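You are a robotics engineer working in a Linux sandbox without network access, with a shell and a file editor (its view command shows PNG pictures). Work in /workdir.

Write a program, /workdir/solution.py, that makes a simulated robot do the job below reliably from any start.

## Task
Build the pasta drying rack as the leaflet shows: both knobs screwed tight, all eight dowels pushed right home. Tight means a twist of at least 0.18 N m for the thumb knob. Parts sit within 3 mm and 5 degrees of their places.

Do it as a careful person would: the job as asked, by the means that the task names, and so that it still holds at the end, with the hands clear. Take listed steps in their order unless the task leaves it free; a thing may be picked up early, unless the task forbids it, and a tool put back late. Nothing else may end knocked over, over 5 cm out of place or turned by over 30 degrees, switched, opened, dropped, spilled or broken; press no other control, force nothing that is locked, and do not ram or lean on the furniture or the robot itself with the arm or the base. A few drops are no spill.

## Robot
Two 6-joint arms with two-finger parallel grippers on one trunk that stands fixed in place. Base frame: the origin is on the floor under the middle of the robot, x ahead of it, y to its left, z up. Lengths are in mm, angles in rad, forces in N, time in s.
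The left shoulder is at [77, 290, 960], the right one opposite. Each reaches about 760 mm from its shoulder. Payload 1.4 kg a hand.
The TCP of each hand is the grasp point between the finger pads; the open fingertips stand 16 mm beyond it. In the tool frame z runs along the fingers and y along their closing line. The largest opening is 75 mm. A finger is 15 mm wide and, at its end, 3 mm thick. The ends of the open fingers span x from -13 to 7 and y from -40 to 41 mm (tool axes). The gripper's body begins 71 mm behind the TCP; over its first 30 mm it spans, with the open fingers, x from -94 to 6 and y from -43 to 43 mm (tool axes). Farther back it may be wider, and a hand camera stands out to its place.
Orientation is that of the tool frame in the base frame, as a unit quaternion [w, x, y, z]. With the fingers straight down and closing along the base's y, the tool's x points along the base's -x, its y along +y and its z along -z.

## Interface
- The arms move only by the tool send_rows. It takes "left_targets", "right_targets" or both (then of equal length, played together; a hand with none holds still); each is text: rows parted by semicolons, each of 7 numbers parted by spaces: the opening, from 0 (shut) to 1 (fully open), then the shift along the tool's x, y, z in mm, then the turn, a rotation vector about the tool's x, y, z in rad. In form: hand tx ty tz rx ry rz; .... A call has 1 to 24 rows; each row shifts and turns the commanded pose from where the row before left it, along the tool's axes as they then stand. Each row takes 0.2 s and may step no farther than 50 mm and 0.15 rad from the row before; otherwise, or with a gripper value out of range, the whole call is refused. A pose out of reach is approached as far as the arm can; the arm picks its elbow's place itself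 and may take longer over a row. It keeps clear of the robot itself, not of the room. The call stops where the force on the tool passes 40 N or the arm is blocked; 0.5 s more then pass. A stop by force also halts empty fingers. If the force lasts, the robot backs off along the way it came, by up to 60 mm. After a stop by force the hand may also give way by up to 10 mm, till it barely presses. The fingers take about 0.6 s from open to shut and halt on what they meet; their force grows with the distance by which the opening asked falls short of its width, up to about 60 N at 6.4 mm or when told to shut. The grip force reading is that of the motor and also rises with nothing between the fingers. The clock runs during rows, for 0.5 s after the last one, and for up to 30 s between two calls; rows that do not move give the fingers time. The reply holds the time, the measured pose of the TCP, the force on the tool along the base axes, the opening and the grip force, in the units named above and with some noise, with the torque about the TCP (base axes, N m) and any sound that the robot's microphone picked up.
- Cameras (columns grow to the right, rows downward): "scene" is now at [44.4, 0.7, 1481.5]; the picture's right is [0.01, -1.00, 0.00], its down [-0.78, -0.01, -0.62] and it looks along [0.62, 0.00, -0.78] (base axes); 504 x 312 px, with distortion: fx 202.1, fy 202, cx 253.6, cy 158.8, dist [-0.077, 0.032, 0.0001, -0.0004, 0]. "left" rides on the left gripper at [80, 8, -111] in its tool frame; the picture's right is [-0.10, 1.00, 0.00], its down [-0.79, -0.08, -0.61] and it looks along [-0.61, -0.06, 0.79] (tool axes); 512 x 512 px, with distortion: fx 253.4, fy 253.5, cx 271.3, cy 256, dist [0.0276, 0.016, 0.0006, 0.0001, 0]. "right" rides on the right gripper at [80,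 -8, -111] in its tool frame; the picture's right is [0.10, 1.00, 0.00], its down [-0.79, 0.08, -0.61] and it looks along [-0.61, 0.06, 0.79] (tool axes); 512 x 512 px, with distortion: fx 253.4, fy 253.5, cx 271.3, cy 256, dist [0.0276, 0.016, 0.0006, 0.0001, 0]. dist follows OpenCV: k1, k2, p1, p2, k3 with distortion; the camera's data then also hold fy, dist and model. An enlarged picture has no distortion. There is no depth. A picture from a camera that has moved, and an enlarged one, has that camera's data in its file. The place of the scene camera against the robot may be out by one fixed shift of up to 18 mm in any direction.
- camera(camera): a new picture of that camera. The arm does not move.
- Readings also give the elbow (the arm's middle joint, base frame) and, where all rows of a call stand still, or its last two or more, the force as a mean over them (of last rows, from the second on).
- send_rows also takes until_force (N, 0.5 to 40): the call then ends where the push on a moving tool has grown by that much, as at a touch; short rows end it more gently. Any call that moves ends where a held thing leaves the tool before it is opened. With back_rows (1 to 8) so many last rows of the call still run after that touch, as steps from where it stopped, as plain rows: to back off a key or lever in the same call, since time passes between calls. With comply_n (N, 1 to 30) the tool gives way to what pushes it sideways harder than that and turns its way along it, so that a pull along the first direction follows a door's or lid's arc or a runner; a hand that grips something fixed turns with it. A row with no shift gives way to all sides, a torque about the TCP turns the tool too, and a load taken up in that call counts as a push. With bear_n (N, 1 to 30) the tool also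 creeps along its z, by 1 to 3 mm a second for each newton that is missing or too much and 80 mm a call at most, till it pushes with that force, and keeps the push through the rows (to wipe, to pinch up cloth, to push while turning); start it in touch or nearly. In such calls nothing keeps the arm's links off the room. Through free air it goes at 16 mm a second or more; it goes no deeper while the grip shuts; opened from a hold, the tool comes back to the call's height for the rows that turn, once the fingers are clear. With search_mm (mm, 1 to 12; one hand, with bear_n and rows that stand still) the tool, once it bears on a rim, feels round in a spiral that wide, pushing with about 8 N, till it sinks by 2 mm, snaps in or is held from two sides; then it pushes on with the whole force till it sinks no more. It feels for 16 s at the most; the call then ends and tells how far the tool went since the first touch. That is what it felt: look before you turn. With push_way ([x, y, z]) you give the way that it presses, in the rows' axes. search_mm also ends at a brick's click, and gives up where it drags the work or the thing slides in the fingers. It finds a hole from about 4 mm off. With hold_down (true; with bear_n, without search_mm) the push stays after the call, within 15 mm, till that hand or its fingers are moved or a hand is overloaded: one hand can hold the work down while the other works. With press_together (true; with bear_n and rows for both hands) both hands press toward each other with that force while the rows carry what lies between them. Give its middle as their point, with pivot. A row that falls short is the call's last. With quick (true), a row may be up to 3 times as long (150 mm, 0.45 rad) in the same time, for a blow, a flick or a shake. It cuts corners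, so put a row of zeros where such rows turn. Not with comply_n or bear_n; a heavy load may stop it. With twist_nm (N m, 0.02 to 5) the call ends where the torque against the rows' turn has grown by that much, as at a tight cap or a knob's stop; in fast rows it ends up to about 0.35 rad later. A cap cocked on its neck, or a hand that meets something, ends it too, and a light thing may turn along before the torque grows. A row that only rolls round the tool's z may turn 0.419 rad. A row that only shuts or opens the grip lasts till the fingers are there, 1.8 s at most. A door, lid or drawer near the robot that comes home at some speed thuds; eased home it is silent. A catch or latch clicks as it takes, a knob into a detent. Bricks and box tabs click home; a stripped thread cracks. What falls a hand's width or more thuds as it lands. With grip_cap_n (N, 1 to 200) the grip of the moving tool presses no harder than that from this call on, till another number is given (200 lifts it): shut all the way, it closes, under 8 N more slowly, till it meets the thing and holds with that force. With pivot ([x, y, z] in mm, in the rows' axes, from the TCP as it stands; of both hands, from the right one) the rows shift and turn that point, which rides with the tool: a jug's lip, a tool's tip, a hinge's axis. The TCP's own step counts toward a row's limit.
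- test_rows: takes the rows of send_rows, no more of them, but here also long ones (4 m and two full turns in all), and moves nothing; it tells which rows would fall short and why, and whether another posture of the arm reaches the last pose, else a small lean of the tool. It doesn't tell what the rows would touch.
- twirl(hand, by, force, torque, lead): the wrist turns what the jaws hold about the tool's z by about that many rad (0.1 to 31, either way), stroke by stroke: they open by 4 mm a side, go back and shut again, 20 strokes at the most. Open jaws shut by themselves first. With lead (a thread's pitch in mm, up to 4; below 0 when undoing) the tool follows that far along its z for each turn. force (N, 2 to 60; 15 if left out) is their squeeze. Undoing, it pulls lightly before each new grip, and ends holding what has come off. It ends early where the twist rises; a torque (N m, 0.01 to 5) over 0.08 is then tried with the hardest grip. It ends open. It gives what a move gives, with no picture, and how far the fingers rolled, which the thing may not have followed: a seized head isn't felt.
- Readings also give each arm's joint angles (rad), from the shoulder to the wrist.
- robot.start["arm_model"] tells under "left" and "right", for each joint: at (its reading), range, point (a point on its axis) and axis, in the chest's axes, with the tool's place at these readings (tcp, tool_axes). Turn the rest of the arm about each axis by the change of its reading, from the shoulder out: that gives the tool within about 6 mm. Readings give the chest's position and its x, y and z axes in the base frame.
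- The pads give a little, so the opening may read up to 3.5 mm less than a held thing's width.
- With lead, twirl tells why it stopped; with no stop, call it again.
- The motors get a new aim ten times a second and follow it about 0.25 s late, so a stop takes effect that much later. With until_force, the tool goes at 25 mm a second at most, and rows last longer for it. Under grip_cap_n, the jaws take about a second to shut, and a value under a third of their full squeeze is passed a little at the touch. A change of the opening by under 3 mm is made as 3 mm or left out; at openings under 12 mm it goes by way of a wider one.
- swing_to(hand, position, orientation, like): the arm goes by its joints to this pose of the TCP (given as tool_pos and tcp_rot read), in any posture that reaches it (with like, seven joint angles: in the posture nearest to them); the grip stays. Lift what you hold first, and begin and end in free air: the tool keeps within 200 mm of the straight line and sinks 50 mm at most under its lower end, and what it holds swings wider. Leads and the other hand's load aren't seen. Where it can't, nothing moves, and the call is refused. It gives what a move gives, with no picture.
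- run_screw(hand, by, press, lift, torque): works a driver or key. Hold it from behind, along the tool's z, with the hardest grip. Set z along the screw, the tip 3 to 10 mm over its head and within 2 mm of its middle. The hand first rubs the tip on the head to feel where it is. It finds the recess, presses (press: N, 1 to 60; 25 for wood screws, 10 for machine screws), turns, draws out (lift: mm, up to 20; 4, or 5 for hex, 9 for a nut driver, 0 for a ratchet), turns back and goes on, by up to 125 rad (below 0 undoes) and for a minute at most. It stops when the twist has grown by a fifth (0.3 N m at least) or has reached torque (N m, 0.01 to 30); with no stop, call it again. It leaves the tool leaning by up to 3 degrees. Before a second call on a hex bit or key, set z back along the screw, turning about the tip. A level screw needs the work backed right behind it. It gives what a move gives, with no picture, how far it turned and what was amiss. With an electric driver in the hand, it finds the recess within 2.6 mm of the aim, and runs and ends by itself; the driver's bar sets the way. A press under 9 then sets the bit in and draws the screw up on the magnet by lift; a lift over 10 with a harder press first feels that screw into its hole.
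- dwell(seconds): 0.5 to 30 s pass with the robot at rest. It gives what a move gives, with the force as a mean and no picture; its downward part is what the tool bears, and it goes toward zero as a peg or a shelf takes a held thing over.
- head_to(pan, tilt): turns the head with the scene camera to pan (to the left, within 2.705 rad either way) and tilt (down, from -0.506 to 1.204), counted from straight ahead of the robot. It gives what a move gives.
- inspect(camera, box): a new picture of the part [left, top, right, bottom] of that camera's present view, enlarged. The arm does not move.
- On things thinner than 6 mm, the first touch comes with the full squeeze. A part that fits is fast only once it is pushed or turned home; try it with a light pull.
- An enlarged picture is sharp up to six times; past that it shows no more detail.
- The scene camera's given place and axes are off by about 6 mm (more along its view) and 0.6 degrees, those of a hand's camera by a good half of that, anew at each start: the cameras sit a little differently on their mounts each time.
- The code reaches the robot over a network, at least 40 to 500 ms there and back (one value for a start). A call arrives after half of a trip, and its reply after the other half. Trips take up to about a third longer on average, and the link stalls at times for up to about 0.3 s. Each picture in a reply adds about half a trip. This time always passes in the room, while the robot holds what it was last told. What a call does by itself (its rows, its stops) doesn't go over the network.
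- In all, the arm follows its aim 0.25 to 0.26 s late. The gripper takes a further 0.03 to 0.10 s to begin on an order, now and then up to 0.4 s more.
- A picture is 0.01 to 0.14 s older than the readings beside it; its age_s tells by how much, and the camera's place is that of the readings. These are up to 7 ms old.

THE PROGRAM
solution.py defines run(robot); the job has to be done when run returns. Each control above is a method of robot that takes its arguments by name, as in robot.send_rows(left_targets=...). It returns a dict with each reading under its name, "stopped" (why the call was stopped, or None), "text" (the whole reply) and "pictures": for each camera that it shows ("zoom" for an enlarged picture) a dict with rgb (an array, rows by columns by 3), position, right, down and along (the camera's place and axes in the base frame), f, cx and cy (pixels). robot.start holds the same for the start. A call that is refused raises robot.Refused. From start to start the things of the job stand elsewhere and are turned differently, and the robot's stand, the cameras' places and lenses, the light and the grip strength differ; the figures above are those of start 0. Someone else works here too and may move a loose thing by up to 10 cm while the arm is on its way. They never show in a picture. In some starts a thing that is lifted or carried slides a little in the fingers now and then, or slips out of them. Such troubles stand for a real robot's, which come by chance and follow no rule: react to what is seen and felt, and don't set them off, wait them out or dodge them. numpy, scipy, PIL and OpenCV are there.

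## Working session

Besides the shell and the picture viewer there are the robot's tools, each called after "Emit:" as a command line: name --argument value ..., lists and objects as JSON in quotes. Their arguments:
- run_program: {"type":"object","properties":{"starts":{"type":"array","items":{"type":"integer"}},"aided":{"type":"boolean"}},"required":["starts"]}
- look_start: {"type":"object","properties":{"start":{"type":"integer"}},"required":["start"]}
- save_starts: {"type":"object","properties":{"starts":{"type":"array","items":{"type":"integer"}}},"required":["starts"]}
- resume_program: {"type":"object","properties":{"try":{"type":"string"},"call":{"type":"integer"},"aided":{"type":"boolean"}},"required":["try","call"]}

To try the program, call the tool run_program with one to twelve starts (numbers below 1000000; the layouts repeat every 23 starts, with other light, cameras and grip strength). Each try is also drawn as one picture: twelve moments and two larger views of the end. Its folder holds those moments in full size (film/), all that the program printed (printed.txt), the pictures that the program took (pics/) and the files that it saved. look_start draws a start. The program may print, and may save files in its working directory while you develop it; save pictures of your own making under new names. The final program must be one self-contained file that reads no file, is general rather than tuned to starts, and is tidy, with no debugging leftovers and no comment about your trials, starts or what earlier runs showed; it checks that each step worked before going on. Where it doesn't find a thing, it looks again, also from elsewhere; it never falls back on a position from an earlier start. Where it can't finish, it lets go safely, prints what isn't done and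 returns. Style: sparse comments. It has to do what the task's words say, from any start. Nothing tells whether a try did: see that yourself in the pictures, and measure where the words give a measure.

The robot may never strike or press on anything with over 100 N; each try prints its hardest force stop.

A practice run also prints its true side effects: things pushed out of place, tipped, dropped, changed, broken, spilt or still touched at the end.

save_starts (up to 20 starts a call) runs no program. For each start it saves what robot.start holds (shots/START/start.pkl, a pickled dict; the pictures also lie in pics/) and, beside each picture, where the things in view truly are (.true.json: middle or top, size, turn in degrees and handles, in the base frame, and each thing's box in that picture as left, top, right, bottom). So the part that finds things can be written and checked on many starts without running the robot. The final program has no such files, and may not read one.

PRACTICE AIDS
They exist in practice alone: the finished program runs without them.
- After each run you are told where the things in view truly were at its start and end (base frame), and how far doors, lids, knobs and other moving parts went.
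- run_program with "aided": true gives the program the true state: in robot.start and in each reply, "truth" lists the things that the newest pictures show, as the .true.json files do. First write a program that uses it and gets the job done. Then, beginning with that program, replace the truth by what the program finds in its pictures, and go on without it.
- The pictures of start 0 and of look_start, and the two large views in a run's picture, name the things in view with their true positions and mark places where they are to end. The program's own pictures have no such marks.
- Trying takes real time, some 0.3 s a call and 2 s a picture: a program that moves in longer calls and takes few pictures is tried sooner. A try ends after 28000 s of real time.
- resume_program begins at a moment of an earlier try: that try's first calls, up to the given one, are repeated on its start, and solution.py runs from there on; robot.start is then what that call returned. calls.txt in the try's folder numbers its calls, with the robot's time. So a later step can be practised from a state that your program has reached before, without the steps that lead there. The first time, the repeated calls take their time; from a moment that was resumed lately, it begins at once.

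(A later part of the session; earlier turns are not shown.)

```bash
cd /workdir; cat src/a_geometry.py src/b_shapes.py src/c_picture.py
```

```text
import cv2
import numpy as np
from scipy.sparse.csgraph import dijkstra
from scipy.spatial import ConvexHull

EX, EY, EZ = np.eye(3)
DEG = np.pi / 180


def unit(v):
    v = np.asarray(v, float)
    return v / np.maximum(np.linalg.norm(v, axis=-1, keepdims=True), 1e-9)


def skew(v):
    return np.array([[0, -v[2], v[1]], [v[2], 0, -v[0]], [-v[1], v[0], 0]], float)


def rot(v):
    return cv2.Rodrigues(np.asarray(v, float).reshape(3, 1))[0]


def rotvec(R):
    w = np.array([R[2, 1] - R[1, 2], R[0, 2] - R[2, 0], R[1, 0] - R[0, 1]]) / 2
    s, c = np.linalg.norm(w), (np.trace(R) - 1) / 2
    if s > 1e-6:
        return w * np.arctan2(s, c) / s
    return w if c > 0 else cv2.Rodrigues(R)[0].ravel()


def from_quaternion(q):
    q = unit(q)
    K = skew(q[1:])
    return np.eye(3) + 2 * q[0] * K + 2 * K @ K


def orthonormal(M):
    u, _, vt = np.linalg.svd(np.asarray(M, float))
    return u @ vt


def pose(R=None, p=(0, 0, 0)):
    X = np.eye(4)
    if R is not None:
        X[:3, :3] = R
    X[:3, 3] = p
    return X


def shift(*p):
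    return pose(None, p[0] if len(p) == 1 else p)


def flat(p, yaw=0.0):
    return pose(rot(EZ * yaw), p)


def turn_about(point, w):
    R = rot(w)
    return pose(R, point - R @ point)


def inv(X):
    return pose(X[:3, :3].T, -X[:3, :3].T @ X[:3, 3])


def apply(X, P):
    return np.asarray(P, float) @ X[:3, :3].T + X[:3, 3]


def adjoint(X):
    """Maps a twist (shift, turn) in the axes of X to one about the origin of the outer frame."""
    A = np.zeros((6, 6))
    A[:3, :3] = A[3:, 3:] = X[:3, :3]
    A[:3, 3:] = skew(X[:3, 3]) @ X[:3, :3]
    return A


def gap(A, B):
    """Shift and turn that lead from pose A to pose B, in the outer axes."""
    return B[:3, 3] - A[:3, 3], rotvec(B[:3, :3] @ A[:3, :3].T)


def between(A, B, t):
    d, w = gap(A, B)
    return pose(rot(w * t) @ A[:3, :3], A[:3, 3] + d * t)


def heading(X):
    return np.arctan2(X[1, 0], X[0, 0])


def wrap(angle, period):
    return (angle + period / 2) % period - period / 2


def lean(X):
    return np.arccos(np.clip(X[2, 2], -1, 1))


def tool_axes(yaw, pitch, roll=0.0):
    """Fingers along the heading yaw and pitch below level; at roll 0 they close level, camera beneath."""
    return rot(EZ * yaw) @ rot(EY * (pitch + np.pi / 2)) @ rot(EZ * roll)


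def corners(lo, hi):
    return np.array([[x, y, z] for x in (lo[0], hi[0]) for y in (lo[1], hi[1]) for z in (lo[2], hi[2])], float)


def planes_of(points):
    return np.unique(ConvexHull(points).equations.round(5), axis=0)


def box_planes(lo, hi):
    return np.vstack([np.c_[np.eye(3), -np.asarray(hi, float)], np.c_[-np.eye(3), np.asarray(lo, float)]])


def behind(P, eye, planes, grow):
    """Which points the convex solid, grown by so much, hides from the eye."""
    at_p = P @ planes[:, :3].T + planes[:, 3] - grow
    rate = (planes[:, :3] @ eye + planes[:, 3] - grow) - at_p
    t = -at_p / np.where(np.abs(rate) < 1e-9, 1e-9, rate)
    enter = np.where(rate < 0, t, 0).max(1)
    leave = np.where(rate >= 0, t, 1).min(1)
    return leave > np.maximum(enter, 0)


def box_distance(P, X, lo, hi):
    """Signed distance of points from a box that stands at pose X."""
    p = (P - X[:3, 3]) @ X[:3, :3]
    d = np.maximum(lo - p, p - hi)
    return np.linalg.norm(np.maximum(d, 0), axis=-1) + np.minimum(d.max(-1), 0)
from a_geometry import *

# Sizes of the kit in mm.
BOARD = np.array([320.0, 840.0, 12.0])
FOOT = np.array([250.0, 120.0, 20.0])
BEAM = np.array([240.0, 44.0, 30.0])
POST_SPAN = 100.0
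SOCKET = 16.4
TENON, POST_TOP, STUD_TOP = 18.0, 188.0, 224.0
HOLES = (63.0, 21.0, -21.0, -63.0)
DOWEL_R, DOWEL_HALF, DOWEL_REST = 6.0, 75.0, 14.0
KNOB_R, KNOB_H = 16.0, 17.0


class Edges:
    """Collects outline samples: place, direction, way into the surface, and the model's own doubt."""

    def __init__(self, eye, step):
        self.eye, self.step, self.rows = eye, step, []

    def add(self, P, along, inward, doubt):
        row = np.zeros((len(P), 10))
        row[:, :3], row[:, 3:6], row[:, 6:9], row[:, 9] = P, along, inward, doubt
        self.rows.append(row)

    def points(self, a, b):
        n = int(np.clip(np.linalg.norm(b - a) / self.step, 2, 400))
        return a + (b - a) * ((np.arange(n) + 0.5) / n)[:, None]

    def line(self, a, b, inward, doubt=0.1):
        a, b = np.asarray(a, float), np.asarray(b, float)
        self.add(self.points(a, b), unit(b - a), inward, doubt)

    def box(self, lo, hi, round_r=0.0, keep=lambda axis, middle: True, doubt=0.1):
        ends, E = np.array([lo, hi], float), np.eye(3)
        for axis in range(3):
            i, j = (axis + 1) % 3, (axis + 2) % 3
            for si in (0, 1):
                for sj in (0, 1):
                    a, b = ends.copy()
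                    a[i] = b[i] = ends[si, i]
                    a[j] = b[j] = ends[sj, j]
                    ni, nj = E[i] * (2 * si - 1), E[j] * (2 * sj - 1)
                    sight = self.eye - a
                    sees_i, sees_j = sight @ ni > 0, sight @ nj > 0
                    if not (sees_i or sees_j) or not keep(axis, (a + b) / 2):
                        continue
                    if sees_i and sees_j:
                        out, extra = unit(ni + nj), round_r * 0.4
                    else:
                        out, extra = unit(np.cross(E[axis], sight)), 0.0
                        out = out * np.sign(out @ (ni + nj))
                    inset = (out - ni - nj) * round_r
                    self.line(a + inset, b + inset, -out if sees_i != sees_j else nj - ni, doubt + extra)

    def ring(self, centre, normal, radius, hole=False, doubt=0.1):
        """The rim of a round face, or of a hole in a face; from behind, a face shows only its near half."""
        centre, normal = np.asarray(centre, float), np.asarray(normal, float)
        facing = (self.eye - centre) @ normal > 0
        if hole and not facing:
            return
        u = unit(np.cross(normal, [0.3, 0.5, 0.8]))
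        n = int(np.clip(2 * np.pi * radius / self.step, 8, 120))
        t = np.arange(n)[:, None] * 2 * np.pi / n
        out = u * np.cos(t) + np.cross(normal, u) * np.sin(t)
        if not facing:
            out = out[out @ unit(self.eye - centre) > 0.25]
        inward = out if hole else -out if facing else -normal
        self.add(centre + out * radius, np.cross(normal, out), inward, doubt)

    def rod(self, a, b, radius, doubt=0.1):
        a, b = np.asarray(a, float), np.asarray(b, float)
        axis = unit(b - a)
        sight = self.eye - a
        sight = sight - axis * (sight @ axis)
        c = min(radius / max(np.linalg.norm(sight), 1e-6), 1.0)
        for side in (-1, 1):
            out = unit(sight) * c + side * np.cross(axis, unit(sight)) * np.sqrt(1 - c * c)
            self.line(a + out * radius, b + out * radius, -out, doubt)


class Shape:
    """Boxes serve for clearance, solids for hiding, outline() for fitting to pictures."""
    colour, boxes, solids = None, (), ()

    def __init__(self):
        self.boxes = [(np.array(lo, float), np.array(hi, float)) for lo, hi in self.boxes]
        self.solids = self.solids or [box_planes(lo, hi) for lo, hi in self.boxes]
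        self.corners = np.vstack([corners(lo, hi) for lo, hi in self.boxes])

    def outline(self, e):
        pass

    def balls(self):
        found = []
        for lo, hi in self.boxes:
            cell = np.clip(np.min(hi - lo), 8, 16)
            count = np.ceil((hi - lo) / cell - 0.01).astype(int)
            size = (hi - lo) / count
            grid = np.stack(np.meshgrid(*map(np.arange, count), indexing="ij"), -1).reshape(-1, 3)
            found.append(np.c_[lo + (grid + 0.5) * size, np.full(len(grid), size.max() * 0.55)])
        return np.vstack(found)


def prism(axis, start, end, radius):
    t = np.arange(12) * np.pi / 6
    planes = np.zeros((14, 4))
    planes[:12, (axis + 1) % 3], planes[:12, (axis + 2) % 3], planes[:12, 3] = np.cos(t), np.sin(t), -radius * 0.96
    planes[12:, axis], planes[12:, 3] = (1, -1), (-end, start)
    return planes


class Board(Shape):
    """Origin in the middle of its top; x points away from the robot."""
    colour = "blue"
    boxes = [(-BOARD * [0.5, 0.5, 1], BOARD * [0.5, 0.5, 0])]

    def outline(self, e):
        for s in (-1, 1):
            x, y = s * BOARD[0] / 2, s * BOARD[1] / 2
            e.line([x, 40 - BOARD[1] / 2, 0], [x, BOARD[1] / 2 - 40, 0], -s * EX, 0.8)
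            e.line([40 - BOARD[0] / 2, y, 0], [BOARD[0] / 2 - 40, y, 0], -s * EY, 0.8)


class Foot(Shape):
    """Origin in its middle; x runs along it."""
    colour = "red"
    boxes = [(-FOOT / 2, FOOT / 2)]

    def outline(self, e):
        e.box(-FOOT / 2, FOOT / 2)
        if e.eye[2] > FOOT[2] / 2:
            for x in (-POST_SPAN, POST_SPAN):
                for out in (EX, -EX, EY, -EY):
                    middle = np.array([x, 0, FOOT[2] / 2]) + out * SOCKET / 2
                    half = np.cross(EZ, out) * SOCKET * 0.42
                    e.line(middle - half, middle + half, out)


class Beam(Shape):
    """Origin in its middle; x runs along it, z along the studs' holes."""
    colour = "red"
    boxes = [(-BEAM / 2, BEAM / 2)]

    def outline(self, e):
        e.box(-BEAM / 2, BEAM / 2)
        for s in (-1, 1):
            for x in HOLES:
                e.ring([x, s * BEAM[1] / 2, 0], s * EY, 7.0, hole=True, doubt=0.45)
            for x in (-POST_SPAN, POST_SPAN):
                e.ring([x, 0, s * BEAM[2] / 2], s * EZ, 3.3, hole=True)


class Post(Shape):
    """Origin at the tenon's end; z runs up to the stud."""
    colour = "wood"
    boxes = [((-8, -8, 0), (8, 8, TENON)), ((-12, -12, TENON), (12, 12, POST_TOP)),
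             ((-3, -3, POST_TOP), (3, 3, STUD_TOP))]
    solids = [box_planes((-7.6, -7.6, 0.3), (7.6, 7.6, TENON)),
              box_planes((-11.4, -11.4, TENON + 0.6), (11.4, 11.4, POST_TOP - 0.6)), prism(2, POST_TOP, STUD_TOP - 1, 2.6)]

    def outline(self, e):
        e.box(*self.boxes[0], 0.8, lambda axis, middle: middle[2] < TENON - 1)
        e.box(*self.boxes[1], 1.5)
        e.rod(EZ * (POST_TOP + 2), EZ * (STUD_TOP - 1.5), 2.8, 0.25)


class Dowel(Shape):
    """Origin in its middle; x runs along it."""
    colour = "wood"
    boxes = [((-DOWEL_HALF, -DOWEL_R, -DOWEL_R), (DOWEL_HALF, DOWEL_R, DOWEL_R))]
    solids = [prism(0, 0.6 - DOWEL_HALF, DOWEL_HALF - 0.6, DOWEL_R - 0.2)]

    def outline(self, e):
        e.rod(EX * (2 - DOWEL_HALF), EX * (DOWEL_HALF - 2), DOWEL_R)
        for s in (-1, 1):
            e.ring(s * EX * (DOWEL_HALF - 0.6), s * EX, DOWEL_R - 0.3, doubt=0.3)


class Knob(Shape):
    """Origin in the middle of its underside."""
    colour = "dark"
    boxes = [((-15, -15, 0), (15, 15, KNOB_H))]
    solids = [prism(2, 0.3, 13, 14.3), prism(2, 13, KNOB_H - 0.3, 11.4)]

    def outline(self, e):
        e.ring(EZ * KNOB_H, EZ, 11.6, doubt=0.3)
        e.ring(EZ * 13.5, EZ, 14.6, doubt=0.4)
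        e.ring(EZ * 0, -EZ, 15.2, doubt=0.6)
        e.rod(EZ * 1, EZ * 12, 15.4, 0.6)


class Holder(Shape):
    boxes = [((-16.5, -16.5, 0), (16.5, 16.5, 16))]


class Rest(Shape):
    boxes = [((-57, -22, 0), (-47, 22, 12)), ((47, -22, 0), (57, 22, 12))]
from b_shapes import *

BOARD_HUE = np.array([-0.19, 0.18])


def soft(x):
    return 1 / (1 + np.exp(-np.clip(x, -20, 20)))


def hues(rgb, cast=(0.0, 0.0)):
    log = np.log(rgb + 5)
    return log[..., 0] - log[..., 1] - cast[0], log[..., 2] - log[..., 1] - cast[1]


def likeness(rgb, colour, cast):
    """How well pixels suit a material, from 0 to 1."""
    u, v = hues(rgb, cast)
    if colour == "blue":
        return soft((v - u - 0.16) / 0.04)
    if colour == "red":
        return soft((u - 0.17) / 0.04) * soft((u + 0.9 * v - 0.03) / 0.03)
    if colour == "wood":
        return soft((u - v - 0.33) / 0.05) * soft((0.04 - u - 0.9 * v) / 0.03)
    return soft((105 - rgb.max(-1)) / 9) * soft((0.42 - u + v) / 0.05) * soft((0.36 + u - v) / 0.05)


def colour_cast(rgb):
    """The camera's cast, judged from the largest bluish patch, which is the board."""
    smooth = cv2.blur(rgb, (3, 3))
    u, v = hues(smooth)
    mask = (v - u > 0.09) & (smooth[..., 1] > 70) & (smooth.max(-1) < 250)
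    count, labels, stats, _ = cv2.connectedComponentsWithStats(mask.astype(np.uint8), connectivity=4)
    if count < 2 or stats[1:, 4].max() < 1500:
        return None
    mask = labels == 1 + stats[1:, 4].argmax()
    mask &= v - u >= np.median((v - u)[mask])
    return np.array([np.median(u[mask]), np.median(v[mask])]) - BOARD_HUE * 1.08


def camera_pose(picture):
    return pose(orthonormal(np.array([picture["right"], picture["down"], picture["along"]]).T), picture["position"])


class View:
    def __init__(self, picture, camera):
        self.rgb = np.ascontiguousarray(picture["rgb"], np.float32)
        self.size = np.array(self.rgb.shape[1::-1])
        self.f = np.array([picture["f"], picture.get("fy") or picture["f"]], float)
        self.c = np.array([picture["cx"], picture["cy"]], float)
        self.dist = np.zeros(5)
        if picture.get("dist") is not None:
            self.dist[:len(picture["dist"])] = picture["dist"][:5]
        self.camera = camera

    def project(self, P):
        """Pixels and depths of points."""
        p = apply(inv(self.camera.pose()), P)
        z = np.maximum(p[..., 2], 1e-3)
        x, y = np.clip(p[..., 0] / z, -50, 50), np.clip(p[..., 1] / z, -50, 50)
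        k1, k2, p1, p2, k3 = self.dist
        r = np.minimum(x * x + y * y, 3)
        g = 1 + r * (k1 + r * (k2 + r * k3))
        xy = np.stack([x * g + 2 * p1 * x * y + p2 * (r + 2 * x * x), y * g + p1 * (r + 2 * y * y) + 2 * p2 * x * y], -1)
        return xy * self.f + self.c, p[..., 2]

    def shows(self, P, border=4):
        uv, depth = self.project(P)
        return (depth > 20) & (uv > border).all(-1) & (uv < self.size - 1 - border).all(-1)

    def on_level(self, uv, z):
        K = np.array([[self.f[0], 0, self.c[0]], [0, self.f[1], self.c[1]], [0, 0, 1]])
        xy = cv2.undistortPoints(np.asarray(uv, float).reshape(-1, 1, 2), K, self.dist).reshape(-1, 2)
        C = self.camera.pose()
        rays = np.c_[xy, np.ones(len(xy))] @ C[:3, :3].T
        return C[:3, 3] + rays * ((z - C[2, 3]) / rays[:, 2])[:, None]

    def sample(self, uv):
        uv = np.clip(uv, -10, 5000).astype(np.float32)
        return cv2.remap(self.rgb, uv[..., 0], uv[..., 1], cv2.INTER_LINEAR, borderMode=cv2.BORDER_REPLICATE)

    def profiles(self, uv, normal, reach, colour):
        """Edge strength along each normal from -reach to reach: raw, and weighed by the colour on the inner side."""
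        steps = np.arange(-reach - 3, reach + 4.0)
        tangent = normal[:, ::-1] * [-1, 1]
        rgb = sum(self.sample((uv + k * tangent)[:, None] + steps[:, None] * normal[:, None]) for k in (-2, -1, 0, 1, 2)) / 5
        rise = np.linalg.norm(rgb[:, 4:-2] - rgb[:, 2:-4], axis=2) / 2
        strength = np.maximum(rise - 1.2, 0) / (rgb[:, 3:-3].mean(2) + 25)
        strength = strength / (strength + 0.045)
        inner = rgb[:, 1:-5] if colour != "dark" else rgb[:, :-6]
        suits = likeness(inner, colour, self.camera.cast)
        if colour != "blue":
            suits = np.maximum(suits, 0.6 * soft((45 - inner.max(-1)) / 6))
        if colour in ("red", "wood"):
            u, v = hues(inner, self.camera.cast)
            suits = np.maximum(suits, 0.5 * soft((u - v - 0.2) / 0.05))
        return rise, strength * (0.3 + 0.7 * suits)
```

```bash
cd /workdir; cat src/d_model.py src/e_fit.py
```

```text
from c_picture import *

JOINTS = [0, 1, 3, 4, 5, 6]
FULL_OPEN = 75.0


class Filter:
    """One Kalman filter for the errors of arms, cameras and parts together."""

    def __init__(self):
        self.P, self.owners, self.version = np.zeros((0, 0)), [], 0

    def add(self, owner, sigmas):
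        n, m = len(self.P), len(sigmas)
        self.P = np.pad(self.P, (0, m))
        self.P[n:, n:] = np.diag(np.square(sigmas))
        self.owners.append(owner)
        return slice(n, n + m)

    def correct(self, delta):
        for owner in self.owners:
            owner.correct(delta[owner.index])
        self.version += 1

    def snapshot(self):
        return [owner.value.copy() for owner in self.owners]

    def restore(self, values):
        for owner, value in zip(self.owners, values):
            owner.value = value.copy()
        self.version += 1

    def root(self):
        scale = np.sqrt(np.diag(self.P) + 1e-14)
        w, V = np.linalg.eigh(self.P / np.outer(scale, scale))
        return scale[:, None] * V * np.sqrt(np.maximum(w, 0))

    def measure(self, H, residual, sigma):
        H = np.atleast_2d(H)
        gain = self.P @ H.T @ np.linalg.inv(H @ self.P @ H.T + np.eye(len(H)) * sigma ** 2)
        self.correct(gain @ np.atleast_1d(residual))
        self.P -= gain @ H @ self.P
        self.P = (self.P + self.P.T) / 2


def spread(shifts, degrees):
    return np.r_[np.broadcast_to(shifts, 3), np.broadcast_to(degrees, 3) * DEG]


class Body:
    """A rigid thing whose pose is held relative to what carries it."""

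    def __init__(self, filt, parent, local, sigmas, shape=None, name=""):
        self.filter, self.parent, self.value, self.shape, self.name = filt, parent, local.copy(), shape, name
        self.index = filt.add(self, sigmas)
        self.cast = np.zeros(2)
        self.known = True

    def correct(self, d):
        self.value = self.value @ pose(rot(d[3:]), d[:3])

    def pose(self):
        return self.value if self.parent is None else self.parent.pose() @ self.value

    def point(self, *p):
        return apply(self.pose(), p or (0, 0, 0))

    def jacobian(self):
        J = np.zeros((6, len(self.filter.P))) if self.parent is None else self.parent.jacobian()
        J[:, self.index] += adjoint(self.pose())
        return J

    def carried_by(self, other):
        return self is other or (isinstance(self.parent, Body) and self.parent.carried_by(other)) or self.parent is other

    def attach(self, parent):
        X, P = self.pose(), self.filter.P
        rows = adjoint(inv(X)) @ (self.jacobian() - parent.jacobian())
        P[self.index, :] = rows @ P
        P[:, self.index] = P @ rows.T
        self.parent, self.value = parent, inv(parent.pose()) @ X

    def place(self, parent, local, sigmas):
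        """Forgets what was known of its pose."""
        P = self.filter.P
        P[self.index, :] = P[:, self.index] = 0
        P[self.index, self.index] = np.diag(np.square(sigmas))
        self.parent, self.value, self.known = parent, local.copy(), True

    def loosen(self, sigmas, frame=None):
        """Admits that it may have moved; sigmas count in its own axes or in those of a pose in the base frame."""
        A = np.eye(6) if frame is None else adjoint(inv(self.pose()) @ frame)
        self.filter.P[self.index, self.index] += A @ np.diag(np.square(sigmas)) @ A.T

    def pin(self, point, way, level, sigma):
        """Tells the filter where one of its points lies along a direction of what carries it."""
        for _ in range(1):
            local_way = self.value[:3, :3].T @ way
            H = np.zeros(len(self.filter.P))
            H[self.index] = np.r_[local_way, np.cross(point, local_way)]
            self.filter.measure(H, level - apply(self.value, point) @ way, sigma)

    def doubt(self, other, point):
        """Standard deviation of one of its points relative to another body, along the base axes."""
        J = self.jacobian() - other.jacobian()
        H = J[:3] - skew(self.point(*point)) @ J[3:]
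        return np.sqrt(np.maximum(np.diag(H @ self.filter.P @ H.T), 0))


FINGER = [
    [(6, 0, 16), (-7, 0, 16), (6, 2.5, 16), (-7, 2.5, 16), (6, 0, -7), (-29, 0, -7), (6, 7.5, -7), (-24, 7.5, -7)],
    [(6, 0, -7), (-29, 0, -7), (6, 7.5, -7), (-24, 7.5, -7), (7, 0, -52), (-62, 0, -52), (7, 23.5, -52), (-55, 23.5, -52)],
    corners((-94, 0, -68), (8, 23.5, -48)),
]
FINGER_BALLS = np.array([
    (3.5, 1.4, 13.5, 2.4), (-4.5, 1.4, 13.5, 2.4), (3, 2, 7, 3), (-3, 2, 7, 3), (-11, 2, 7, 3), (2, 3, -1, 3.8), (-8, 3, -1, 3.8),
    (-18, 3, -1, 3.8), (1, 4.5, -10, 5), (-12, 4.5, -10, 5), (-25, 4.5, -10, 5), (-1, 7, -22, 7.5), (-16, 7, -22, 7.5),
    (-31, 7, -22, 7.5), (-3, 10, -38, 10.5), (-24, 10, -38, 10.5), (-45, 10, -38, 10.5), (-5, 12, -56, 13),
    (-30, 12, -56, 13), (-56, 12, -56, 13), (-82, 12, -58, 13)])
PALM = ((-94, -46, -101), (9, 46, -58))
HAND_BALLS = np.array(
    [(x, y, z, 15) for x in (-80, -56, -30, -6) for y in (-31, -10, 10, 31) for z in (-73, -88)]
    + [(-44, 0, z, 33) for z in (-115, -140, -166)] + [(x, 0, -119, 8) for x in (0, 15, 30, 45, 60)] + [(86, 0, -119, 22)], float)
MASSES = (1.4, 1.0, 0.45, 0.4, 0.75)


class Arm:
    """Kinematics of one arm, with its joint offsets, sag, base play and a little unexplained wander."""
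    WANDER = np.array([0.07, 0.05, 0.05, 0.09, 0.14, 0.2]) * DEG

    def __init__(self, filt, start, side):
        self.filter, self.side, self.sign = filt, side, 1 if side == "right" else -1
        model = start["arm_model"][side]
        chest = pose(orthonormal(np.array(start["chest axes"]).T), start["chest position"])
        self.at, self.range = np.array(model["at"])[JOINTS], np.array(model["range"])[JOINTS]
        self.points = apply(chest, np.array(model["point"])[JOINTS])
        self.axes = unit(np.array(model["axis"])[JOINTS] @ chest[:3, :3].T)
        self.tool = chest @ pose(orthonormal(np.array(model["tool_axes"]).T), model["tcp"])
        self.measure_links()
        self.value = np.r_[np.zeros(6), 0.07 * DEG, 0.3 * DEG, 0.12 * DEG, np.zeros(6)]
        self.index = filt.add(self, np.r_[np.array([0.8, 1.5, 1.5, 2, 2, 2, 0.05, 0.4, 0.08]) * DEG, self.WANDER])
        self.q, self.slack, self.width, self.read_pose, self.cached = self.at.copy(), 0.0, FULL_OPEN, self.tool, None
        self.read(start)
        mount = inv(self.tool) @ camera_pose(start["pictures"][side])
        self.camera = Body(filt, self, mount, spread(2.2, 0.25), name=side)
        self.finger_solids = [(s, planes_of(np.array(piece, float) * [1, s, 1])) for piece in FINGER for s in (-1, 1)]

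    def frames(self, Q):
        """Displacement of each link from its place at the start, for rows of joint angles."""
        Q = np.atleast_2d(Q) - self.at
        G, out = np.eye(4), np.empty((len(Q), 6, 4, 4))
        for j in range(6):
            K, t = skew(self.axes[j]), Q[:, j, None, None]
            step = np.zeros((len(Q), 4, 4))
            step[:, :3, :3] = np.eye(3) + np.sin(t) * K + (1 - np.cos(t)) * (K @ K)
            step[:, :3, 3], step[:, 3, 3] = self.points[j] - step[:, :3, :3] @ self.points[j], 1
            out[:, j] = G = G @ step
        return out

    def fk(self, q):
        return self.frames(q)[0, 5] @ self.tool

    def joints(self, q):
        G = self.frames(q)[0]
        return np.einsum("jab,jb->ja", G[:, :3, :3], self.points) + G[:, :3, 3], np.einsum("jab,jb->ja", G[:, :3, :3], self.axes)

    def measure_links(self):
        zero = np.array([0, 0, np.pi / 2, 0, np.pi / 2, 0])
        P, A = self.joints(zero)
        X, G = self.fk(zero), self.frames(zero)[0]
        self.base = flat(P[0] * [1, 1, 0], np.arctan2(-A[1][0], A[1][1]))
        wrist = P[5] + A[5] * ((P[4] - P[5]) @ A[5])
        self.wrist_in_tool, self.zero_axes = apply(inv(X), wrist), self.base[:3, :3].T @ X[:3, :3]
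        self.shoulder, elbow, bend, tip = apply(inv(self.base), [P[1], P[2], P[3], wrist])[:, ::2]
        self.links = [np.linalg.norm(elbow - self.shoulder), np.linalg.norm(bend - elbow), np.linalg.norm(tip - bend)]
        self.crank = np.arctan2(*(bend - elbow)[::-1])
        runs = [(1, P[1], P[2], 48, 6), (2, P[2] + EZ * 45, P[3], 44, 6), (3, P[3], P[4], 38, 2)]
        self.link_balls = [(j, apply(inv(G[j]), np.linspace(a, b, n)), r) for j, a, b, r, n in runs]
        self.link_solids = [(1, inv(G[1]), box_planes(P[1] - 48, P[2] + 48)), (2, inv(G[2]), box_planes(P[2] - 45, P[3] + 42)),
                            (3, inv(G[3]), box_planes(P[3] - 36, P[4] + 36))]

    def ik(self, X):
        """Joint angles for tool poses (elbow up), and the least margin to a limit in rad; below 0 if out of reach."""
        X = inv(self.base) @ np.asarray(X)
        R = X[..., :3, :3]
        W = R @ self.wrist_in_tool + X[..., :3, 3]
        yaw = np.arctan2(W[..., 1], W[..., 0])
        M = R @ self.zero_axes.T
        c, s = np.cos(yaw)[..., None], np.sin(yaw)[..., None]
        ahead, across = c * M[..., 0, :] + s * M[..., 1, :], c * M[..., 1, :] - s * M[..., 0, :]
        dip = np.arctan2(-M[..., 2, 0], ahead[..., 0])
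        x = np.hypot(W[..., 0], W[..., 1]) - self.links[2] * np.cos(dip) - self.shoulder[0]
        z = W[..., 2] + self.links[2] * np.sin(dip) - self.shoulder[1]
        a, b = self.links[:2]
        cosine = (x * x + z * z - a * a - b * b) / (2 * a * b)
        bend = np.arccos(np.clip(cosine, -1, 1))
        upper = np.arctan2(x, z) - np.arctan2(b * np.sin(bend), a + b * np.cos(bend))
        elbow = bend + self.crank
        Q = np.stack([self.sign * yaw, upper, elbow, dip + np.pi / 2 - upper - elbow,
                      np.pi / 2 - self.sign * np.arcsin(np.clip(across[..., 0], -1, 1)),
                      self.sign * np.arctan2(-across[..., 2], across[..., 1])], -1)
        room = np.minimum(Q - self.range[:, 0], self.range[:, 1] - Q)
        room[..., 4] -= 0.1
        return Q, np.minimum(room.min(-1), np.where(cosine < 1, (bend - 0.3) / 2, 0.85 - cosine))

    def error_terms(self, q):
        """The joints' errors are this matrix times the arm's parameters."""
        P, A = self.joints(q)
        centres = np.vstack([(P[1:5] + P[2:6]) / 2, apply(self.fk(q), (-30, 0, -100))])
        torque = np.array([sum(-0.00981 * MASSES[k] * A[j] @ np.cross(centres[k] - P[j], EZ) for k in range(max(j - 1, 0), 5))
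                           for j in range(6)])
        big = np.arange(6) < 3
        return np.c_[np.eye(6), (torque - [0, 8, 6, 0, 0, 0]) * big, torque * ~big, np.eye(6)[0] * self.slack, np.eye(6)]

    def read(self, reply):
        q = np.array(reply[self.side + "_joint angles"])[JOINTS]
        self.slack = np.clip(self.slack - (q[0] - self.q[0]) / (0.2 * DEG) * (abs(q[0] - self.q[0]) > 0.0015), -1, 1)
        moved = np.abs(q - self.q).max()
        if moved > 0.0025:
            self.wander(np.exp(-0.02 - moved / 0.25))
        self.q, self.width = q, reply[self.side + "_grip_width"]
        self.read_pose = pose(from_quaternion(reply[self.side + "_tcp_rot"]), reply[self.side + "_tool_pos"])
        self.cached = None

    def wander(self, keep, scale=1.0):
        P, part = self.filter.P, slice(self.index.stop - 6, self.index.stop)
        P[part, :] *= keep
        P[:, part] *= keep
        P[part, part] += np.diag((self.WANDER * scale) ** 2 * (1 - keep ** 2))
        self.value[-6:] *= keep
        self.cached = None

    def correct(self, d):
        self.value = self.value + d

    def state(self):
        if self.cached is None:
            self.cached = {"terms": self.error_terms(self.q), "rest": inv(self.fk(self.q)) @ self.read_pose, "version": None}
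        if self.cached["version"] != self.filter.version:
            q = self.q + self.cached["terms"] @ self.value
            self.cached.update(version=self.filter.version, q=q, pose=self.fk(q) @ self.cached["rest"], joints=self.joints(q))
        return self.cached

    def pose(self):
        return self.state()["pose"]

    def true_q(self):
        return self.state()["q"]

    def jacobian(self):
        P, A = self.state()["joints"]
        J = np.zeros((6, len(self.filter.P)))
        J[:, self.index] = np.vstack([np.cross(P, A).T, A.T]) @ self.state()["terms"]
        return J

    def solids(self):
        """Convex pieces as (pose, planes, doubt in mm)."""
        X, G = self.pose(), self.frames(self.true_q())[0]
        found = [(X @ shift(0, s * self.width / 2, 0), planes, 1.5) for s, planes in self.finger_solids]
        found += [(X, box_planes(*PALM), 2), (X @ shift(-44, 0, 0), prism(2, -200, -100, 36), 2)]
        return found, [(X, box_planes((-15, -20, -140), (104, 20, -100)), 2)] + [
            (G[j] @ rest, planes, 3) for j, rest, planes in self.link_solids]

    def balls(self, Q, width, load=None):
        """Centres (postures, balls, 3) and radii of balls that cover the arm, the hand and its load."""
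        G = self.frames(Q)
        fingers = FINGER_BALLS + [0, width / 2, 0, 0]
        hand = np.vstack([HAND_BALLS, fingers, fingers * [1, -1, 1, 1]] + ([] if load is None else [load]))
        groups = self.link_balls + [(5, apply(self.tool, hand[:, :3]), hand[:, 3])]
        centres = [points @ G[:, j, :3, :3].transpose(0, 2, 1) + G[:, j, None, :3, 3] for j, points, _ in groups]
        return np.concatenate(centres, 1), np.concatenate([np.broadcast_to(r, len(points)) for _, points, r in groups])
from d_model import *

SAMPLE_PX = 7.0


class World:
    """What is known of the robot and the parts, and how pictures improve it."""

    def __init__(self, start):
        self.filter = Filter()
        self.arms = {side: Arm(self.filter, start, side) for side in ("left", "right")}
        self.head = None
        self.bodies = []
        self.rng = np.random.default_rng(0)

    def add(self, name, shape, parent, local, sigmas):
        self.bodies.append(Body(self.filter, parent, local, sigmas, shape, name))
        return self.bodies[-1]

    def read(self, reply):
        for arm in self.arms.values():
            arm.read(reply)

    def occluders(self, camera):
        found = [(b.pose(), planes, -0.25, b) for b in self.bodies if b.known for planes in b.shape.solids]
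        for arm in self.arms.values():
            hand, rest = arm.solids()
            own = arm.camera is camera
            found += [(X, planes, doubt if own else doubt + 2, None) for X, planes, doubt in hand + ([] if own else rest)]
        return found

    def hidden(self, camera, P, occluders=None):
        eye, out = camera.point(), np.zeros(len(P), bool)
        for X, planes, grow, _ in occluders or self.occluders(camera):
            back = inv(X)
            out |= behind(apply(back, P), apply(back, eye), planes, grow)
        return out

    def samples(self, view, bodies):
        """Visible outline samples of the bodies, with their rows in the filter."""
        camera = view.camera
        eye, C, camera_rows = camera.point(), camera.pose(), camera.jacobian()
        parts = []
        for k, body in enumerate(bodies):
            X = body.pose()
            local_eye = apply(inv(X), eye)
            near = max(min(box_distance(local_eye, np.eye(4), lo, hi) for lo, hi in body.shape.boxes), 90)
            edges = Edges(local_eye, SAMPLE_PX * near / view.f[0])
            body.shape.outline(edges)
            if edges.rows:
                rows = np.vstack(edges.rows)
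                rows = np.c_[apply(X, rows[:, :3]), rows[:, 3:6] @ X[:3, :3].T, rows[:, 6:9] @ X[:3, :3].T, rows[:, 9:],
                             np.full(len(rows), k), np.full(len(rows), edges.step)]
                parts.append(rows[view.shows(rows[:, :3])])
        rows = np.vstack(parts + [np.zeros((0, 12))])
        rows = rows[~self.hidden(camera, rows[:, :3])]
        P = rows[:, :3]
        uv, depth = view.project(P)
        along = (view.project(P + rows[:, 3:6] * 0.1)[0] - uv) * 10
        normal = unit(along[:, ::-1] * [-1, 1])
        normal *= np.where(((view.project(P + rows[:, 6:9] * 0.1)[0] - uv) * normal).sum(1) > 0, -1, 1)[:, None]
        slope = np.stack([((view.project(P + e * 0.1)[0] - uv) * normal).sum(1) * 10 for e in np.eye(3)], 1)
        twist_rows, owner = np.c_[slope, np.cross(P, slope)], rows[:, 10].astype(int)
        H = np.zeros((len(P), len(self.filter.P)))
        for k in np.unique(owner):
            H[owner == k] = twist_rows[owner == k] @ (bodies[k].jacobian() - camera_rows)
        sigma = np.hypot(0.3, rows[:, 9] * view.f[0] / depth)
        share = np.minimum(np.linalg.norm(along, axis=1) * rows[:, 11] / SAMPLE_PX, 1)
        return {"uv": uv, "normal": normal, "H": H, "sigma": sigma, "share": share, "owner": owner, "P": P}

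    def responses(self, view, bodies, s, reach):
        rise, score = np.zeros((2, len(s["uv"]), 2 * reach + 1), np.float32)
        for k in np.unique(s["owner"]):
            mine = s["owner"] == k
            rise[mine], score[mine] = view.profiles(s["uv"][mine], s["normal"][mine], reach, bodies[k].shape.colour)
        return rise, score

    def search(self, views, bodies, root):
        """A wide search over the likeliest errors; returns the best one in units of the filter's root."""
        sets = [self.samples(view, bodies) for view in views]
        B = np.vstack([s["H"] for s in sets]) @ root
        if len(B) < 8:
            return np.zeros(len(root))
        share = np.concatenate([s["share"] for s in sets])
        _, size, axes = np.linalg.svd(B * np.sqrt(share / share.sum())[:, None], full_matrices=False)
        axes = axes[:int(np.clip((size > 0.35).sum(), 1, 12))]
        B = B @ axes.T
        typical = np.percentile(np.linalg.norm(B, axis=1), 85)
        if typical < 1.0:
            return np.zeros(len(root))
        reach = int(np.clip(3.2 * typical + 3, 6, 110))
        score = np.vstack([self.responses(view, bodies, s, reach)[1] for view, s in zip(views, sets)])
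        score *= (score >= cv2.dilate(score, np.ones((1, 3)))) * share[:, None]
        keep = self.rng.permutation(len(B))[:450]
        B, score, rows = B[keep], score[keep], np.arange(len(keep))
        worth = np.clip(share.sum() / 4, 10, 90) / share[keep].sum()
        best, width = np.zeros((1, len(axes))), 1.3
        for _ in range(9):
            blur = max(typical * width * 0.17, 1.0)
            offsets = np.arange(-int(2.5 * blur), int(2.5 * blur) + 1)
            field = np.zeros_like(score)
            for k in offsets[::max(1, int(blur / 4))]:
                wide = cv2.dilate(score, np.ones((1, max(1, int(blur / 4)) | 1))) if blur >= 8 else score
                np.maximum(field, np.roll(wide, k, 1) * np.float32(np.exp(-0.5 * (k / blur) ** 2)), out=field)
            field[:, [0, -1]] = 0
            step = self.rng.standard_normal((1200, len(axes))) * width * self.rng.uniform(0.3, 1.2, (1200, 1))
            step *= self.rng.random(step.shape) < 0.7
            tried = np.vstack([best, best[self.rng.integers(len(best), size=1200)] + step])
            at = np.clip(tried @ B.T + reach + 0.5, 0, 2 * reach).astype(int)
            merit = field[rows, at].sum(1) * worth - 0.3 * (tried ** 2).sum(1)
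            best, width = tried[np.argsort(-merit)[:12]], max(width * 0.62, 0.7 / typical)
        return best[0] @ axes

    def matches(self, view, bodies, reach):
        """Samples with the offset of the nearest good edge and its strength."""
        s = self.samples(view, bodies)
        rise, score = self.responses(view, bodies, s, reach + 1)
        offsets = np.arange(-reach, reach + 1)
        peak = (rise[:, 1:-1] >= rise[:, :-2]) & (rise[:, 1:-1] > rise[:, 2:])
        merit = peak * score[:, 1:-1] * np.exp(-0.5 * (offsets / np.hypot(0.45 * reach, s["sigma"])[:, None]) ** 2)
        at, rows = merit.argmax(1), np.arange(len(merit))
        a, b, c = rise[rows, at], rise[rows, at + 1], rise[rows, at + 2]
        s["offset"] = offsets[at] + np.clip(0.5 * (a - c) / np.minimum(a - 2 * b + c, -1e-6), -0.5, 0.5)
        s["strength"] = score[rows, at + 1] * (merit[rows, at] > 0)
        return s

    def solve(self, views, bodies):
        root = self.filter.root()
        total = self.search(views, bodies, root)
        self.filter.correct(root @ total)
        for reach, slack in ((5, 1.5), (4, 0.8), (3, 0.3), (3, 0.0)):
            sets = [self.matches(view, bodies, reach) for view in views]
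            s = {key: np.concatenate([one[key] for one in sets]) for key in sets[0]}
            B, step = s["H"] @ root, np.zeros(len(root))
            for _ in range(3):
                miss = (s["offset"] - B @ step) / (s["sigma"] + slack)
                weight = 0.12 * s["share"] * np.clip(s["strength"] / 0.5, 0, 1) ** 2 / s["sigma"] ** 2 / (1 + (miss / 1.8) ** 2) ** 2
                A = np.eye(len(root)) + (B.T * weight) @ B
                step = np.linalg.solve(A, B.T @ (weight * s["offset"]) - total)
            self.filter.correct(root @ step)
            total += step
        good = np.clip((s["strength"] - 0.1) / 0.2, 0, 1) * (np.abs(s["offset"] - B @ step) < 0.8 + 1.3 * s["sigma"])
        seen = np.bincount(s["owner"], s["share"], len(bodies))
        agree = np.bincount(s["owner"], s["share"] * good, len(bodies)) / np.maximum(seen, 1e-6)
        return root @ np.linalg.solve(A, root.T), dict(zip(bodies, zip(agree, seen))), np.linalg.norm(total)

    def fit(self, views, bodies=None):
        """Fits the model to pictures of one moment. Returns (share of outline found, samples in view) for each body."""
        bodies = [b for b in bodies or self.bodies if b.known and b.shape.colour]
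        before, report = self.filter.snapshot(), {}
        while bodies:
            P, verdict, self.surprise = self.solve(views, bodies)
            report.update(verdict)
            doubtful = [b for b in bodies if verdict[b][0] < 0.45 and verdict[b][1] > 3]
            if not doubtful:
                self.filter.P = P
                break
            self.filter.restore(before)
            worst = min(verdict[b][0] for b in doubtful)
            bodies = [b for b in bodies if verdict[b][1] > 0 and not (b in doubtful and verdict[b][0] < worst + 0.15)]
        return report
```

```bash
cd /workdir; cat src/f_find.py src/g_motion.py
```

```text
from e_fit import *

CELL = 2.0


def patch(xs, ys, z):
    return [(x, y, z) for x in xs for y in ys]


def slab_pattern(length, width, z, clear=5.0):
    """Points on a flat top, and points round it that should be of another colour."""
    xs, ys = np.linspace(3 - length / 2, length / 2 - 3, 9), np.linspace(3 - width / 2, width / 2 - 3, 3)
    sides = patch(xs, (-width / 2 - clear, width / 2 + clear), z)
    return patch(xs, ys, z), sides + patch((-length / 2 - clear, length / 2 + clear), ys, z) * 2


def disc(radius, z, count=12):
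    return [(radius * np.cos(t), radius * np.sin(t), z) for t in np.arange(count) * 2 * np.pi / count]


POST_PATTERN = [(x, 0, z) for x in (-9, 0) for z in (26, 38, 50, 62)], [(0, y, z) for y in (-23, 23) for z in (26, 38, 50)]
HOLDER_PATTERN = patch((-15,), (-12, 0, 12), 10) + patch((-8, 0), (-14, 14), 15)
KNOB_PATTERN = disc(11, 14) + disc(5, 14, 4), disc(24, 9)


class Survey:
    """Pictures of the work area laid out as maps seen from above, to be searched for patterns."""

    def __init__(self, world, views, board):
        self.world, self.views, self.frame = world, views, board.pose()
        self.origin = -BOARD[:2] / 2 - [130, 90]
        self.shape = tuple(((BOARD[:2] + [220, 180]) / CELL).astype(int))
        self.maps = {}

    def layer(self, colour, z):
        if (colour, z) not in self.maps:
            grid = np.stack(np.indices(self.shape), -1) * CELL + self.origin
            P = apply(self.frame, np.dstack([grid, np.full(self.shape, z)]))
            total, count = np.zeros((2,) + self.shape, np.float32)
            for view in self.views:
                shown = view.shows(P, 1) * view.f[0] ** 4
                total += shown * likeness(view.sample(view.project(P)[0]), colour, view.camera.cast)
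                count += shown
            self.maps[colour, z] = total / np.maximum(count, 1e-6)
        return self.maps[colour, z]

    def mean(self, colour, points, yaw):
        total = np.zeros(self.shape, np.float32)
        for x, y, z in np.array(points) @ rot(EZ * yaw).T:
            move = np.float32([[1, 0, -round(y / CELL)], [0, 1, -round(x / CELL)]])
            total += cv2.warpAffine(self.layer(colour, round(z)), move, self.shape[::-1], flags=cv2.INTER_NEAREST)
        return total / len(points)

    def without(self, X, half):
        """A penalty on a rectangle round a pose."""
        grid = np.stack(np.indices(self.shape), -1) * CELL + self.origin
        return -9.0 * (np.abs((grid - X[:2, 3]) @ X[:2, :2]) < half).all(-1)

    def search(self, colour, inside, outside, yaws=(0.0,), count=1, apart=25.0, bonus=None):
        """The best places as (score, pose on the board)."""
        scores = np.array([self.mean(colour, inside, yaw) - self.mean(colour, outside, yaw) for yaw in yaws])
        best = scores.max(0) + (0 if bonus is None else bonus)
        grid, found = np.stack(np.indices(self.shape), -1) * CELL + self.origin, []
        for _ in range(count):
            at = np.unravel_index(best.argmax(), self.shape)
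            X = flat(np.r_[grid[at], 0], yaws[scores[:, at[0], at[1]].argmax()])
            found.append((float(best[at]), X))
            span = np.abs(np.array(inside)).max(0)[:2] + apart
            best[(np.abs((grid - grid[at]) @ X[:2, :2]) < span).all(-1)] = -9
        return found


def find_board(view):
    """The board's pose from its blue outline; its known size gives the height."""
    blue = (likeness(cv2.blur(view.rgb, (3, 3)), "blue", view.camera.cast) > 0.5).astype(np.uint8)
    blue = cv2.morphologyEx(blue, cv2.MORPH_OPEN, np.ones((2, 2)))
    count, labels, stats, _ = cv2.connectedComponentsWithStats(blue)
    if count < 2 or stats[1:, 4].max() < 800:
        return None
    eye = view.camera.point()
    level = eye[2] - 700
    clouds = {k: view.on_level(np.argwhere(labels == k)[:, ::-1], level)[:, :2]
              for k in range(1, count) if stats[k, 4] > 0.1 * stats[1:, 4].max()}
    main = clouds[1 + stats[1:, 4].argmax()].mean(0)
    cloud = np.vstack([c for c in clouds.values() if (np.abs(c.mean(0) - main) < BOARD[:2] * [0.5, 0.8]).all()])
    centre, size, angle = cv2.minAreaRect(cloud.astype(np.float32))
    if abs(max(size) / max(min(size), 1) / (BOARD[1] / BOARD[0]) - 1) > 0.12:
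        return None
    place = eye + (np.r_[centre, level] - eye) * BOARD[1] / max(size)
    return flat(place, wrap(angle * DEG + (np.pi / 2 if size[0] > size[1] else 0), np.pi))
from f_find import *

JOINT_COST = np.array([450, 450, 330, 200, 170, 110.0])
TRUNK = (np.array([-200, -190, 0.0]), np.array([110, 190, 1500.0]))


class Trouble(Exception):
    """A step did not work out."""


class Room:
    """What one arm has to keep clear of."""

    def __init__(self, world, board, arm, ignore=(), width=None, others=True, moved=None):
        self.arm, self.width = arm, arm.width if width is None else width
        known = [b for b in world.bodies if b.known and b not in ignore]
        where = lambda b: b.pose() if not moved or not b.carried_by(moved[0]) else moved[1] @ b.pose()
        load = lambda a: np.vstack([np.zeros((0, 4))] + [
            np.c_[apply(inv(a.pose()) @ b.pose(), b.shape.balls()[:, :3]), b.shape.balls()[:, 3]] for b in known if b.carried_by(a)])
        self.load = load(arm)
        loose = [b for b in known if not any(b.carried_by(a) for a in world.arms.values()) or (moved and b.carried_by(moved[0]))]
        self.boxes = [(where(b), lo, hi) for b in loose for lo, hi in b.shape.boxes] + [(np.eye(4), *TRUNK)]
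        if board is not None:
            B, edge = board.pose(), BOARD[1] / 2 + 10
            self.boxes += [(B, np.array(lo, float), np.array(hi, float)) for lo, hi in (
                ((-280, -900, -60), (900, 900, -BOARD[2])), ((240, -900, -60), (900, 900, 330)),
                ((-200, edge, -60), (900, 900, 45)), ((-200, -900, -60), (900, -edge, 45)))]
        self.other = None
        if others:
            other = next(a for a in world.arms.values() if a is not arm)
            centres, radii = other.balls(other.true_q(), other.width, load(other))
            self.other = centres[0], radii + 4

    def clearance(self, Q):
        centres, radii = self.arm.balls(Q, self.width, self.load)
        low, high = centres.min((0, 1)) - 110, centres.max((0, 1)) + 110
        least = np.full(len(centres), 60.0)
        for X, lo, hi in self.boxes:
            box = apply(X, corners(lo, hi))
            if (box.max(0) > low).all() and (box.min(0) < high).all():
                least = np.minimum(least, (box_distance(centres, X, lo, hi) - radii).min(1))
        if self.other is not None:
            near = ((self.other[0] > low - 50) & (self.other[0] < high + 50)).all(1)
            if near.any():
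                there, size = self.other[0][near], self.other[1][near]
                square = (centres ** 2).sum(-1)[..., None] + (there ** 2).sum(-1) - 2 * centres @ there.T
                least = np.minimum(least, (np.sqrt(np.maximum(square, 0)) - size - radii[:, None]).min((1, 2)))
        return least

    def route(self, start, goal, rng, wanted=22.0):
        """Way points in joint space: a lazy shortest path through postures drawn between the two."""
        arm, ends = self.arm, np.array([start, goal])
        at_ends = self.clearance(ends)
        length = lambda d: np.linalg.norm(d * JOINT_COST, axis=-1)

        def free(Q):
            need = np.min([np.minimum(c - 1.5 + 0.12 * length(Q - q), wanted) for c, q in zip(at_ends, ends)], 0)
            return self.clearance(Q) >= need

        def passable(a, b):
            Q = np.linspace(a, b, int(length(b - a) / 14) + 2)
            return free(Q[::4]).all() and free(Q).all()

        if passable(start, goal):
            return ends
        for count, scatter in ((50, 0.2), (120, 0.35), (200, 0.5)):
            lifted = [arm.ik(shift(0, 0, up) @ arm.fk(q) @ shift(0, 0, -back))
                      for q in ends for up in (0, 30, 70, 130, 200) for back in (0, 50, 120) if up or back]
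            t = rng.random((count, 1))
            Q = start + (goal - start) * t + rng.standard_normal((count, 6)) * scatter - [0, 0.7 * scatter, 0, 0, 0, 0]
            Q = np.vstack([q for q, margin in lifted if margin > 0.03] + [Q])
            Q = Q[(np.abs(arm.ik(arm.frames(Q)[:, 5] @ arm.tool)[0] - Q).max(1) < 0.01)
                  & (arm.ik(arm.frames(Q)[:, 5] @ arm.tool)[1] > 0.05)]
            Q = np.vstack([ends, Q[free(Q)]])
            cost, checked = length(Q[:, None] - Q[None]) + 40, set()
            for _ in range(250):
                far, before = dijkstra(cost, indices=0, return_predecessors=True)
                if not np.isfinite(far[1]):
                    break
                path = [1]
                while path[0]:
                    path.insert(0, before[path[0]])
                for i, j in zip(path, path[1:]):
                    if (i, j) not in checked and not passable(Q[i], Q[j]):
                        cost[i, j] = cost[j, i] = np.inf
                        break
                    checked.add((i, j))
                else:
                    return Q[path]
        if wanted > 10:
            return self.route(start, goal, rng, 8.0)
        raise Trouble(f"no clear way for the {arm.side} arm")


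class Driver:
    """Moves the arms in terms of where the hands truly are, and takes pictures."""

    def __init__(self, robot):
        self.robot, self.world, self.reply = robot, World(robot.start), robot.start
        self.left, self.right = self.world.arms["left"], self.world.arms["right"]
        self.board, self.frames = None, {side: robot.start["pictures"][side] for side in ("left", "right", "scene")}
        for arm in (self.left, self.right):
            arm.aim, arm.opening = arm.read_pose, min(arm.width / FULL_OPEN, 1.0)

    def call(self, name, **arguments):
        reply = getattr(self.robot, name)(**arguments)
        if "left_tool_pos" in reply:
            self.reply = reply
            self.world.read(reply)
        return reply

    def other(self, arm):
        return self.left if arm is self.right else self.right

    def room(self, arm, **options):
        return Room(self.world, self.board, arm, **options)

    def force(self, arm):
        return np.array(self.reply.get(arm.side + "_mean force") or self.reply[arm.side + "_ft_force"])

    def play(self, aims, **options):
        """Sends aims, one to a row, for one or both arms. Returns why the robot stopped, if it did."""
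        for first in range(0, max(map(len, aims.values())), 24):
            targets, last = {}, {}
            for arm, poses in aims.items():
                rows, last[arm] = [], arm.aim
                for X in poses[first:first + 24]:
                    step = inv(last[arm]) @ X
                    rows.append(" ".join(f"{v:.5f}" for v in (arm.opening, *step[:3, 3], *rotvec(step[:3, :3]))))
                    last[arm] = X
                targets[arm.side + "_targets"] = ";".join(rows)
            stopped = self.call("send_rows", **targets, **options)["stopped"]
            for arm in aims:
                arm.aim = arm.read_pose if stopped or "bear_n" in options else last[arm]
            if stopped:
                return stopped
        return None

    def aim_for(self, arm, X):
        """The pose to ask for so that the hand truly gets to X."""
        q, _ = arm.ik(X)
        return arm.fk(q - arm.error_terms(q) @ arm.value) @ inv(arm.fk(q)) @ X

    def steps(self, A, B, pace, turn=0.13):
        d, w = gap(A, B)
        n = int(max(1, np.ceil(np.linalg.norm(d) / pace), np.ceil(np.linalg.norm(w) / turn)))
        return [between(A, B, (k + 1) / n) for k in range(n)]

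    def line(self, arm, X, pace=25.0, **options):
        return self.play({arm: self.steps(arm.aim, self.aim_for(arm, X), pace)}, **options)

    def nudge(self, arm, d, w=(0, 0, 0), pace=10.0, **options):
        """Moves the aim by a shift and a turn in base axes."""
        X = arm.pose()
        step = inv(X) @ pose(rot(w) @ X[:3, :3], X[:3, 3] + d)
        return self.play({arm: self.steps(arm.aim, arm.aim @ step, pace)}, **options)

    def settle(self, arm, X, within=0.7, point=(0, 0, 0), tries=4):
        """Works off what friction leaves between the hand and X; point is the place in the hand that matters."""
        for _ in range(tries):
            d, w = gap(arm.pose(), X)
            if np.linalg.norm(apply(X, point) - apply(arm.pose(), point)) < within and np.linalg.norm(w) < 0.8 * DEG * within:
                return
            if np.linalg.norm(d) > 12:
                raise Trouble(f"the {arm.side} hand is held up")
            self.nudge(arm, d * 0.9, w * 0.9)

    def travel(self, arm, X, opening=None, ignore=(), pace=42.0):
        goal, margin = arm.ik(X)
        if margin < -0.02:
            raise Trouble(f"out of the {arm.side} arm's reach")
        arm.opening = arm.opening if opening is None else opening / FULL_OPEN
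        room = self.room(arm, ignore=ignore, width=max(arm.width, opening or 0))
        way = room.route(arm.true_q(), goal, self.world.rng)
        Q = np.vstack([np.linspace(a, b, 60) for a, b in zip(way, way[1:])])
        errors = [arm.error_terms(q) @ arm.value for q in (Q[0], Q[-1])]
        poses = arm.frames(Q - np.linspace(*errors, len(Q)))[:, 5] @ arm.tool
        poses[0] = arm.aim
        moves = [gap(A, B) for A, B in zip(poses, poses[1:])]
        done = np.r_[0, np.cumsum([max(np.linalg.norm(d) / pace, np.linalg.norm(w) / 0.135) for d, w in moves])]
        n = int(np.ceil(done[-1] + 1.2))
        speeds = np.ones(n)
        speeds[[0, -1]] = 0.4
        marks = np.interp(np.cumsum(speeds) / speeds.sum() * done[-1], done, np.arange(len(done)))
        aims = [between(poses[min(int(m), len(poses) - 2)], poses[min(int(m), len(poses) - 2) + 1], m - min(int(m), len(poses) - 2))
                for m in marks]
        stopped = self.play({arm: aims})
        if stopped or np.linalg.norm(gap(arm.pose(), X)[0]) > 20:
            raise Trouble(f"the {arm.side} arm did not arrive: {stopped}")

    def grip(self, arm, width, **options):
        arm.opening = width / FULL_OPEN
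        return self.play({arm: [arm.aim]}, **options)

    def view(self, camera, points=None, border=25.0):
        """A picture, enlarged round the points if there are any; None if they lie outside it."""
        if points is None:
            self.frames[camera.name] = picture = self.call("camera", camera=camera.name)["pictures"][camera.name]
        else:
            whole = View(self.frames[camera.name], camera)
            uv, depth = whole.project(np.atleast_2d(points))
            if depth.min() < 20 or not whole.shows(np.atleast_2d(points)).any():
                return None
            uv = np.clip(uv, 0, whole.size)
            need = uv.max(0) - uv.min(0) + 2 * border * whole.f[0] / depth.min()
            half = whole.size / 2 * np.clip((need / whole.size).max(), 1 / 6, 1)
            middle = np.clip((uv.max(0) + uv.min(0)) / 2, half, whole.size - half)
            box = [int(round(v)) for v in np.r_[middle - half, middle + half]]
            picture = self.call("inspect", camera=camera.name, box=box)["pictures"]["zoom"]
        return View(picture, camera)
```

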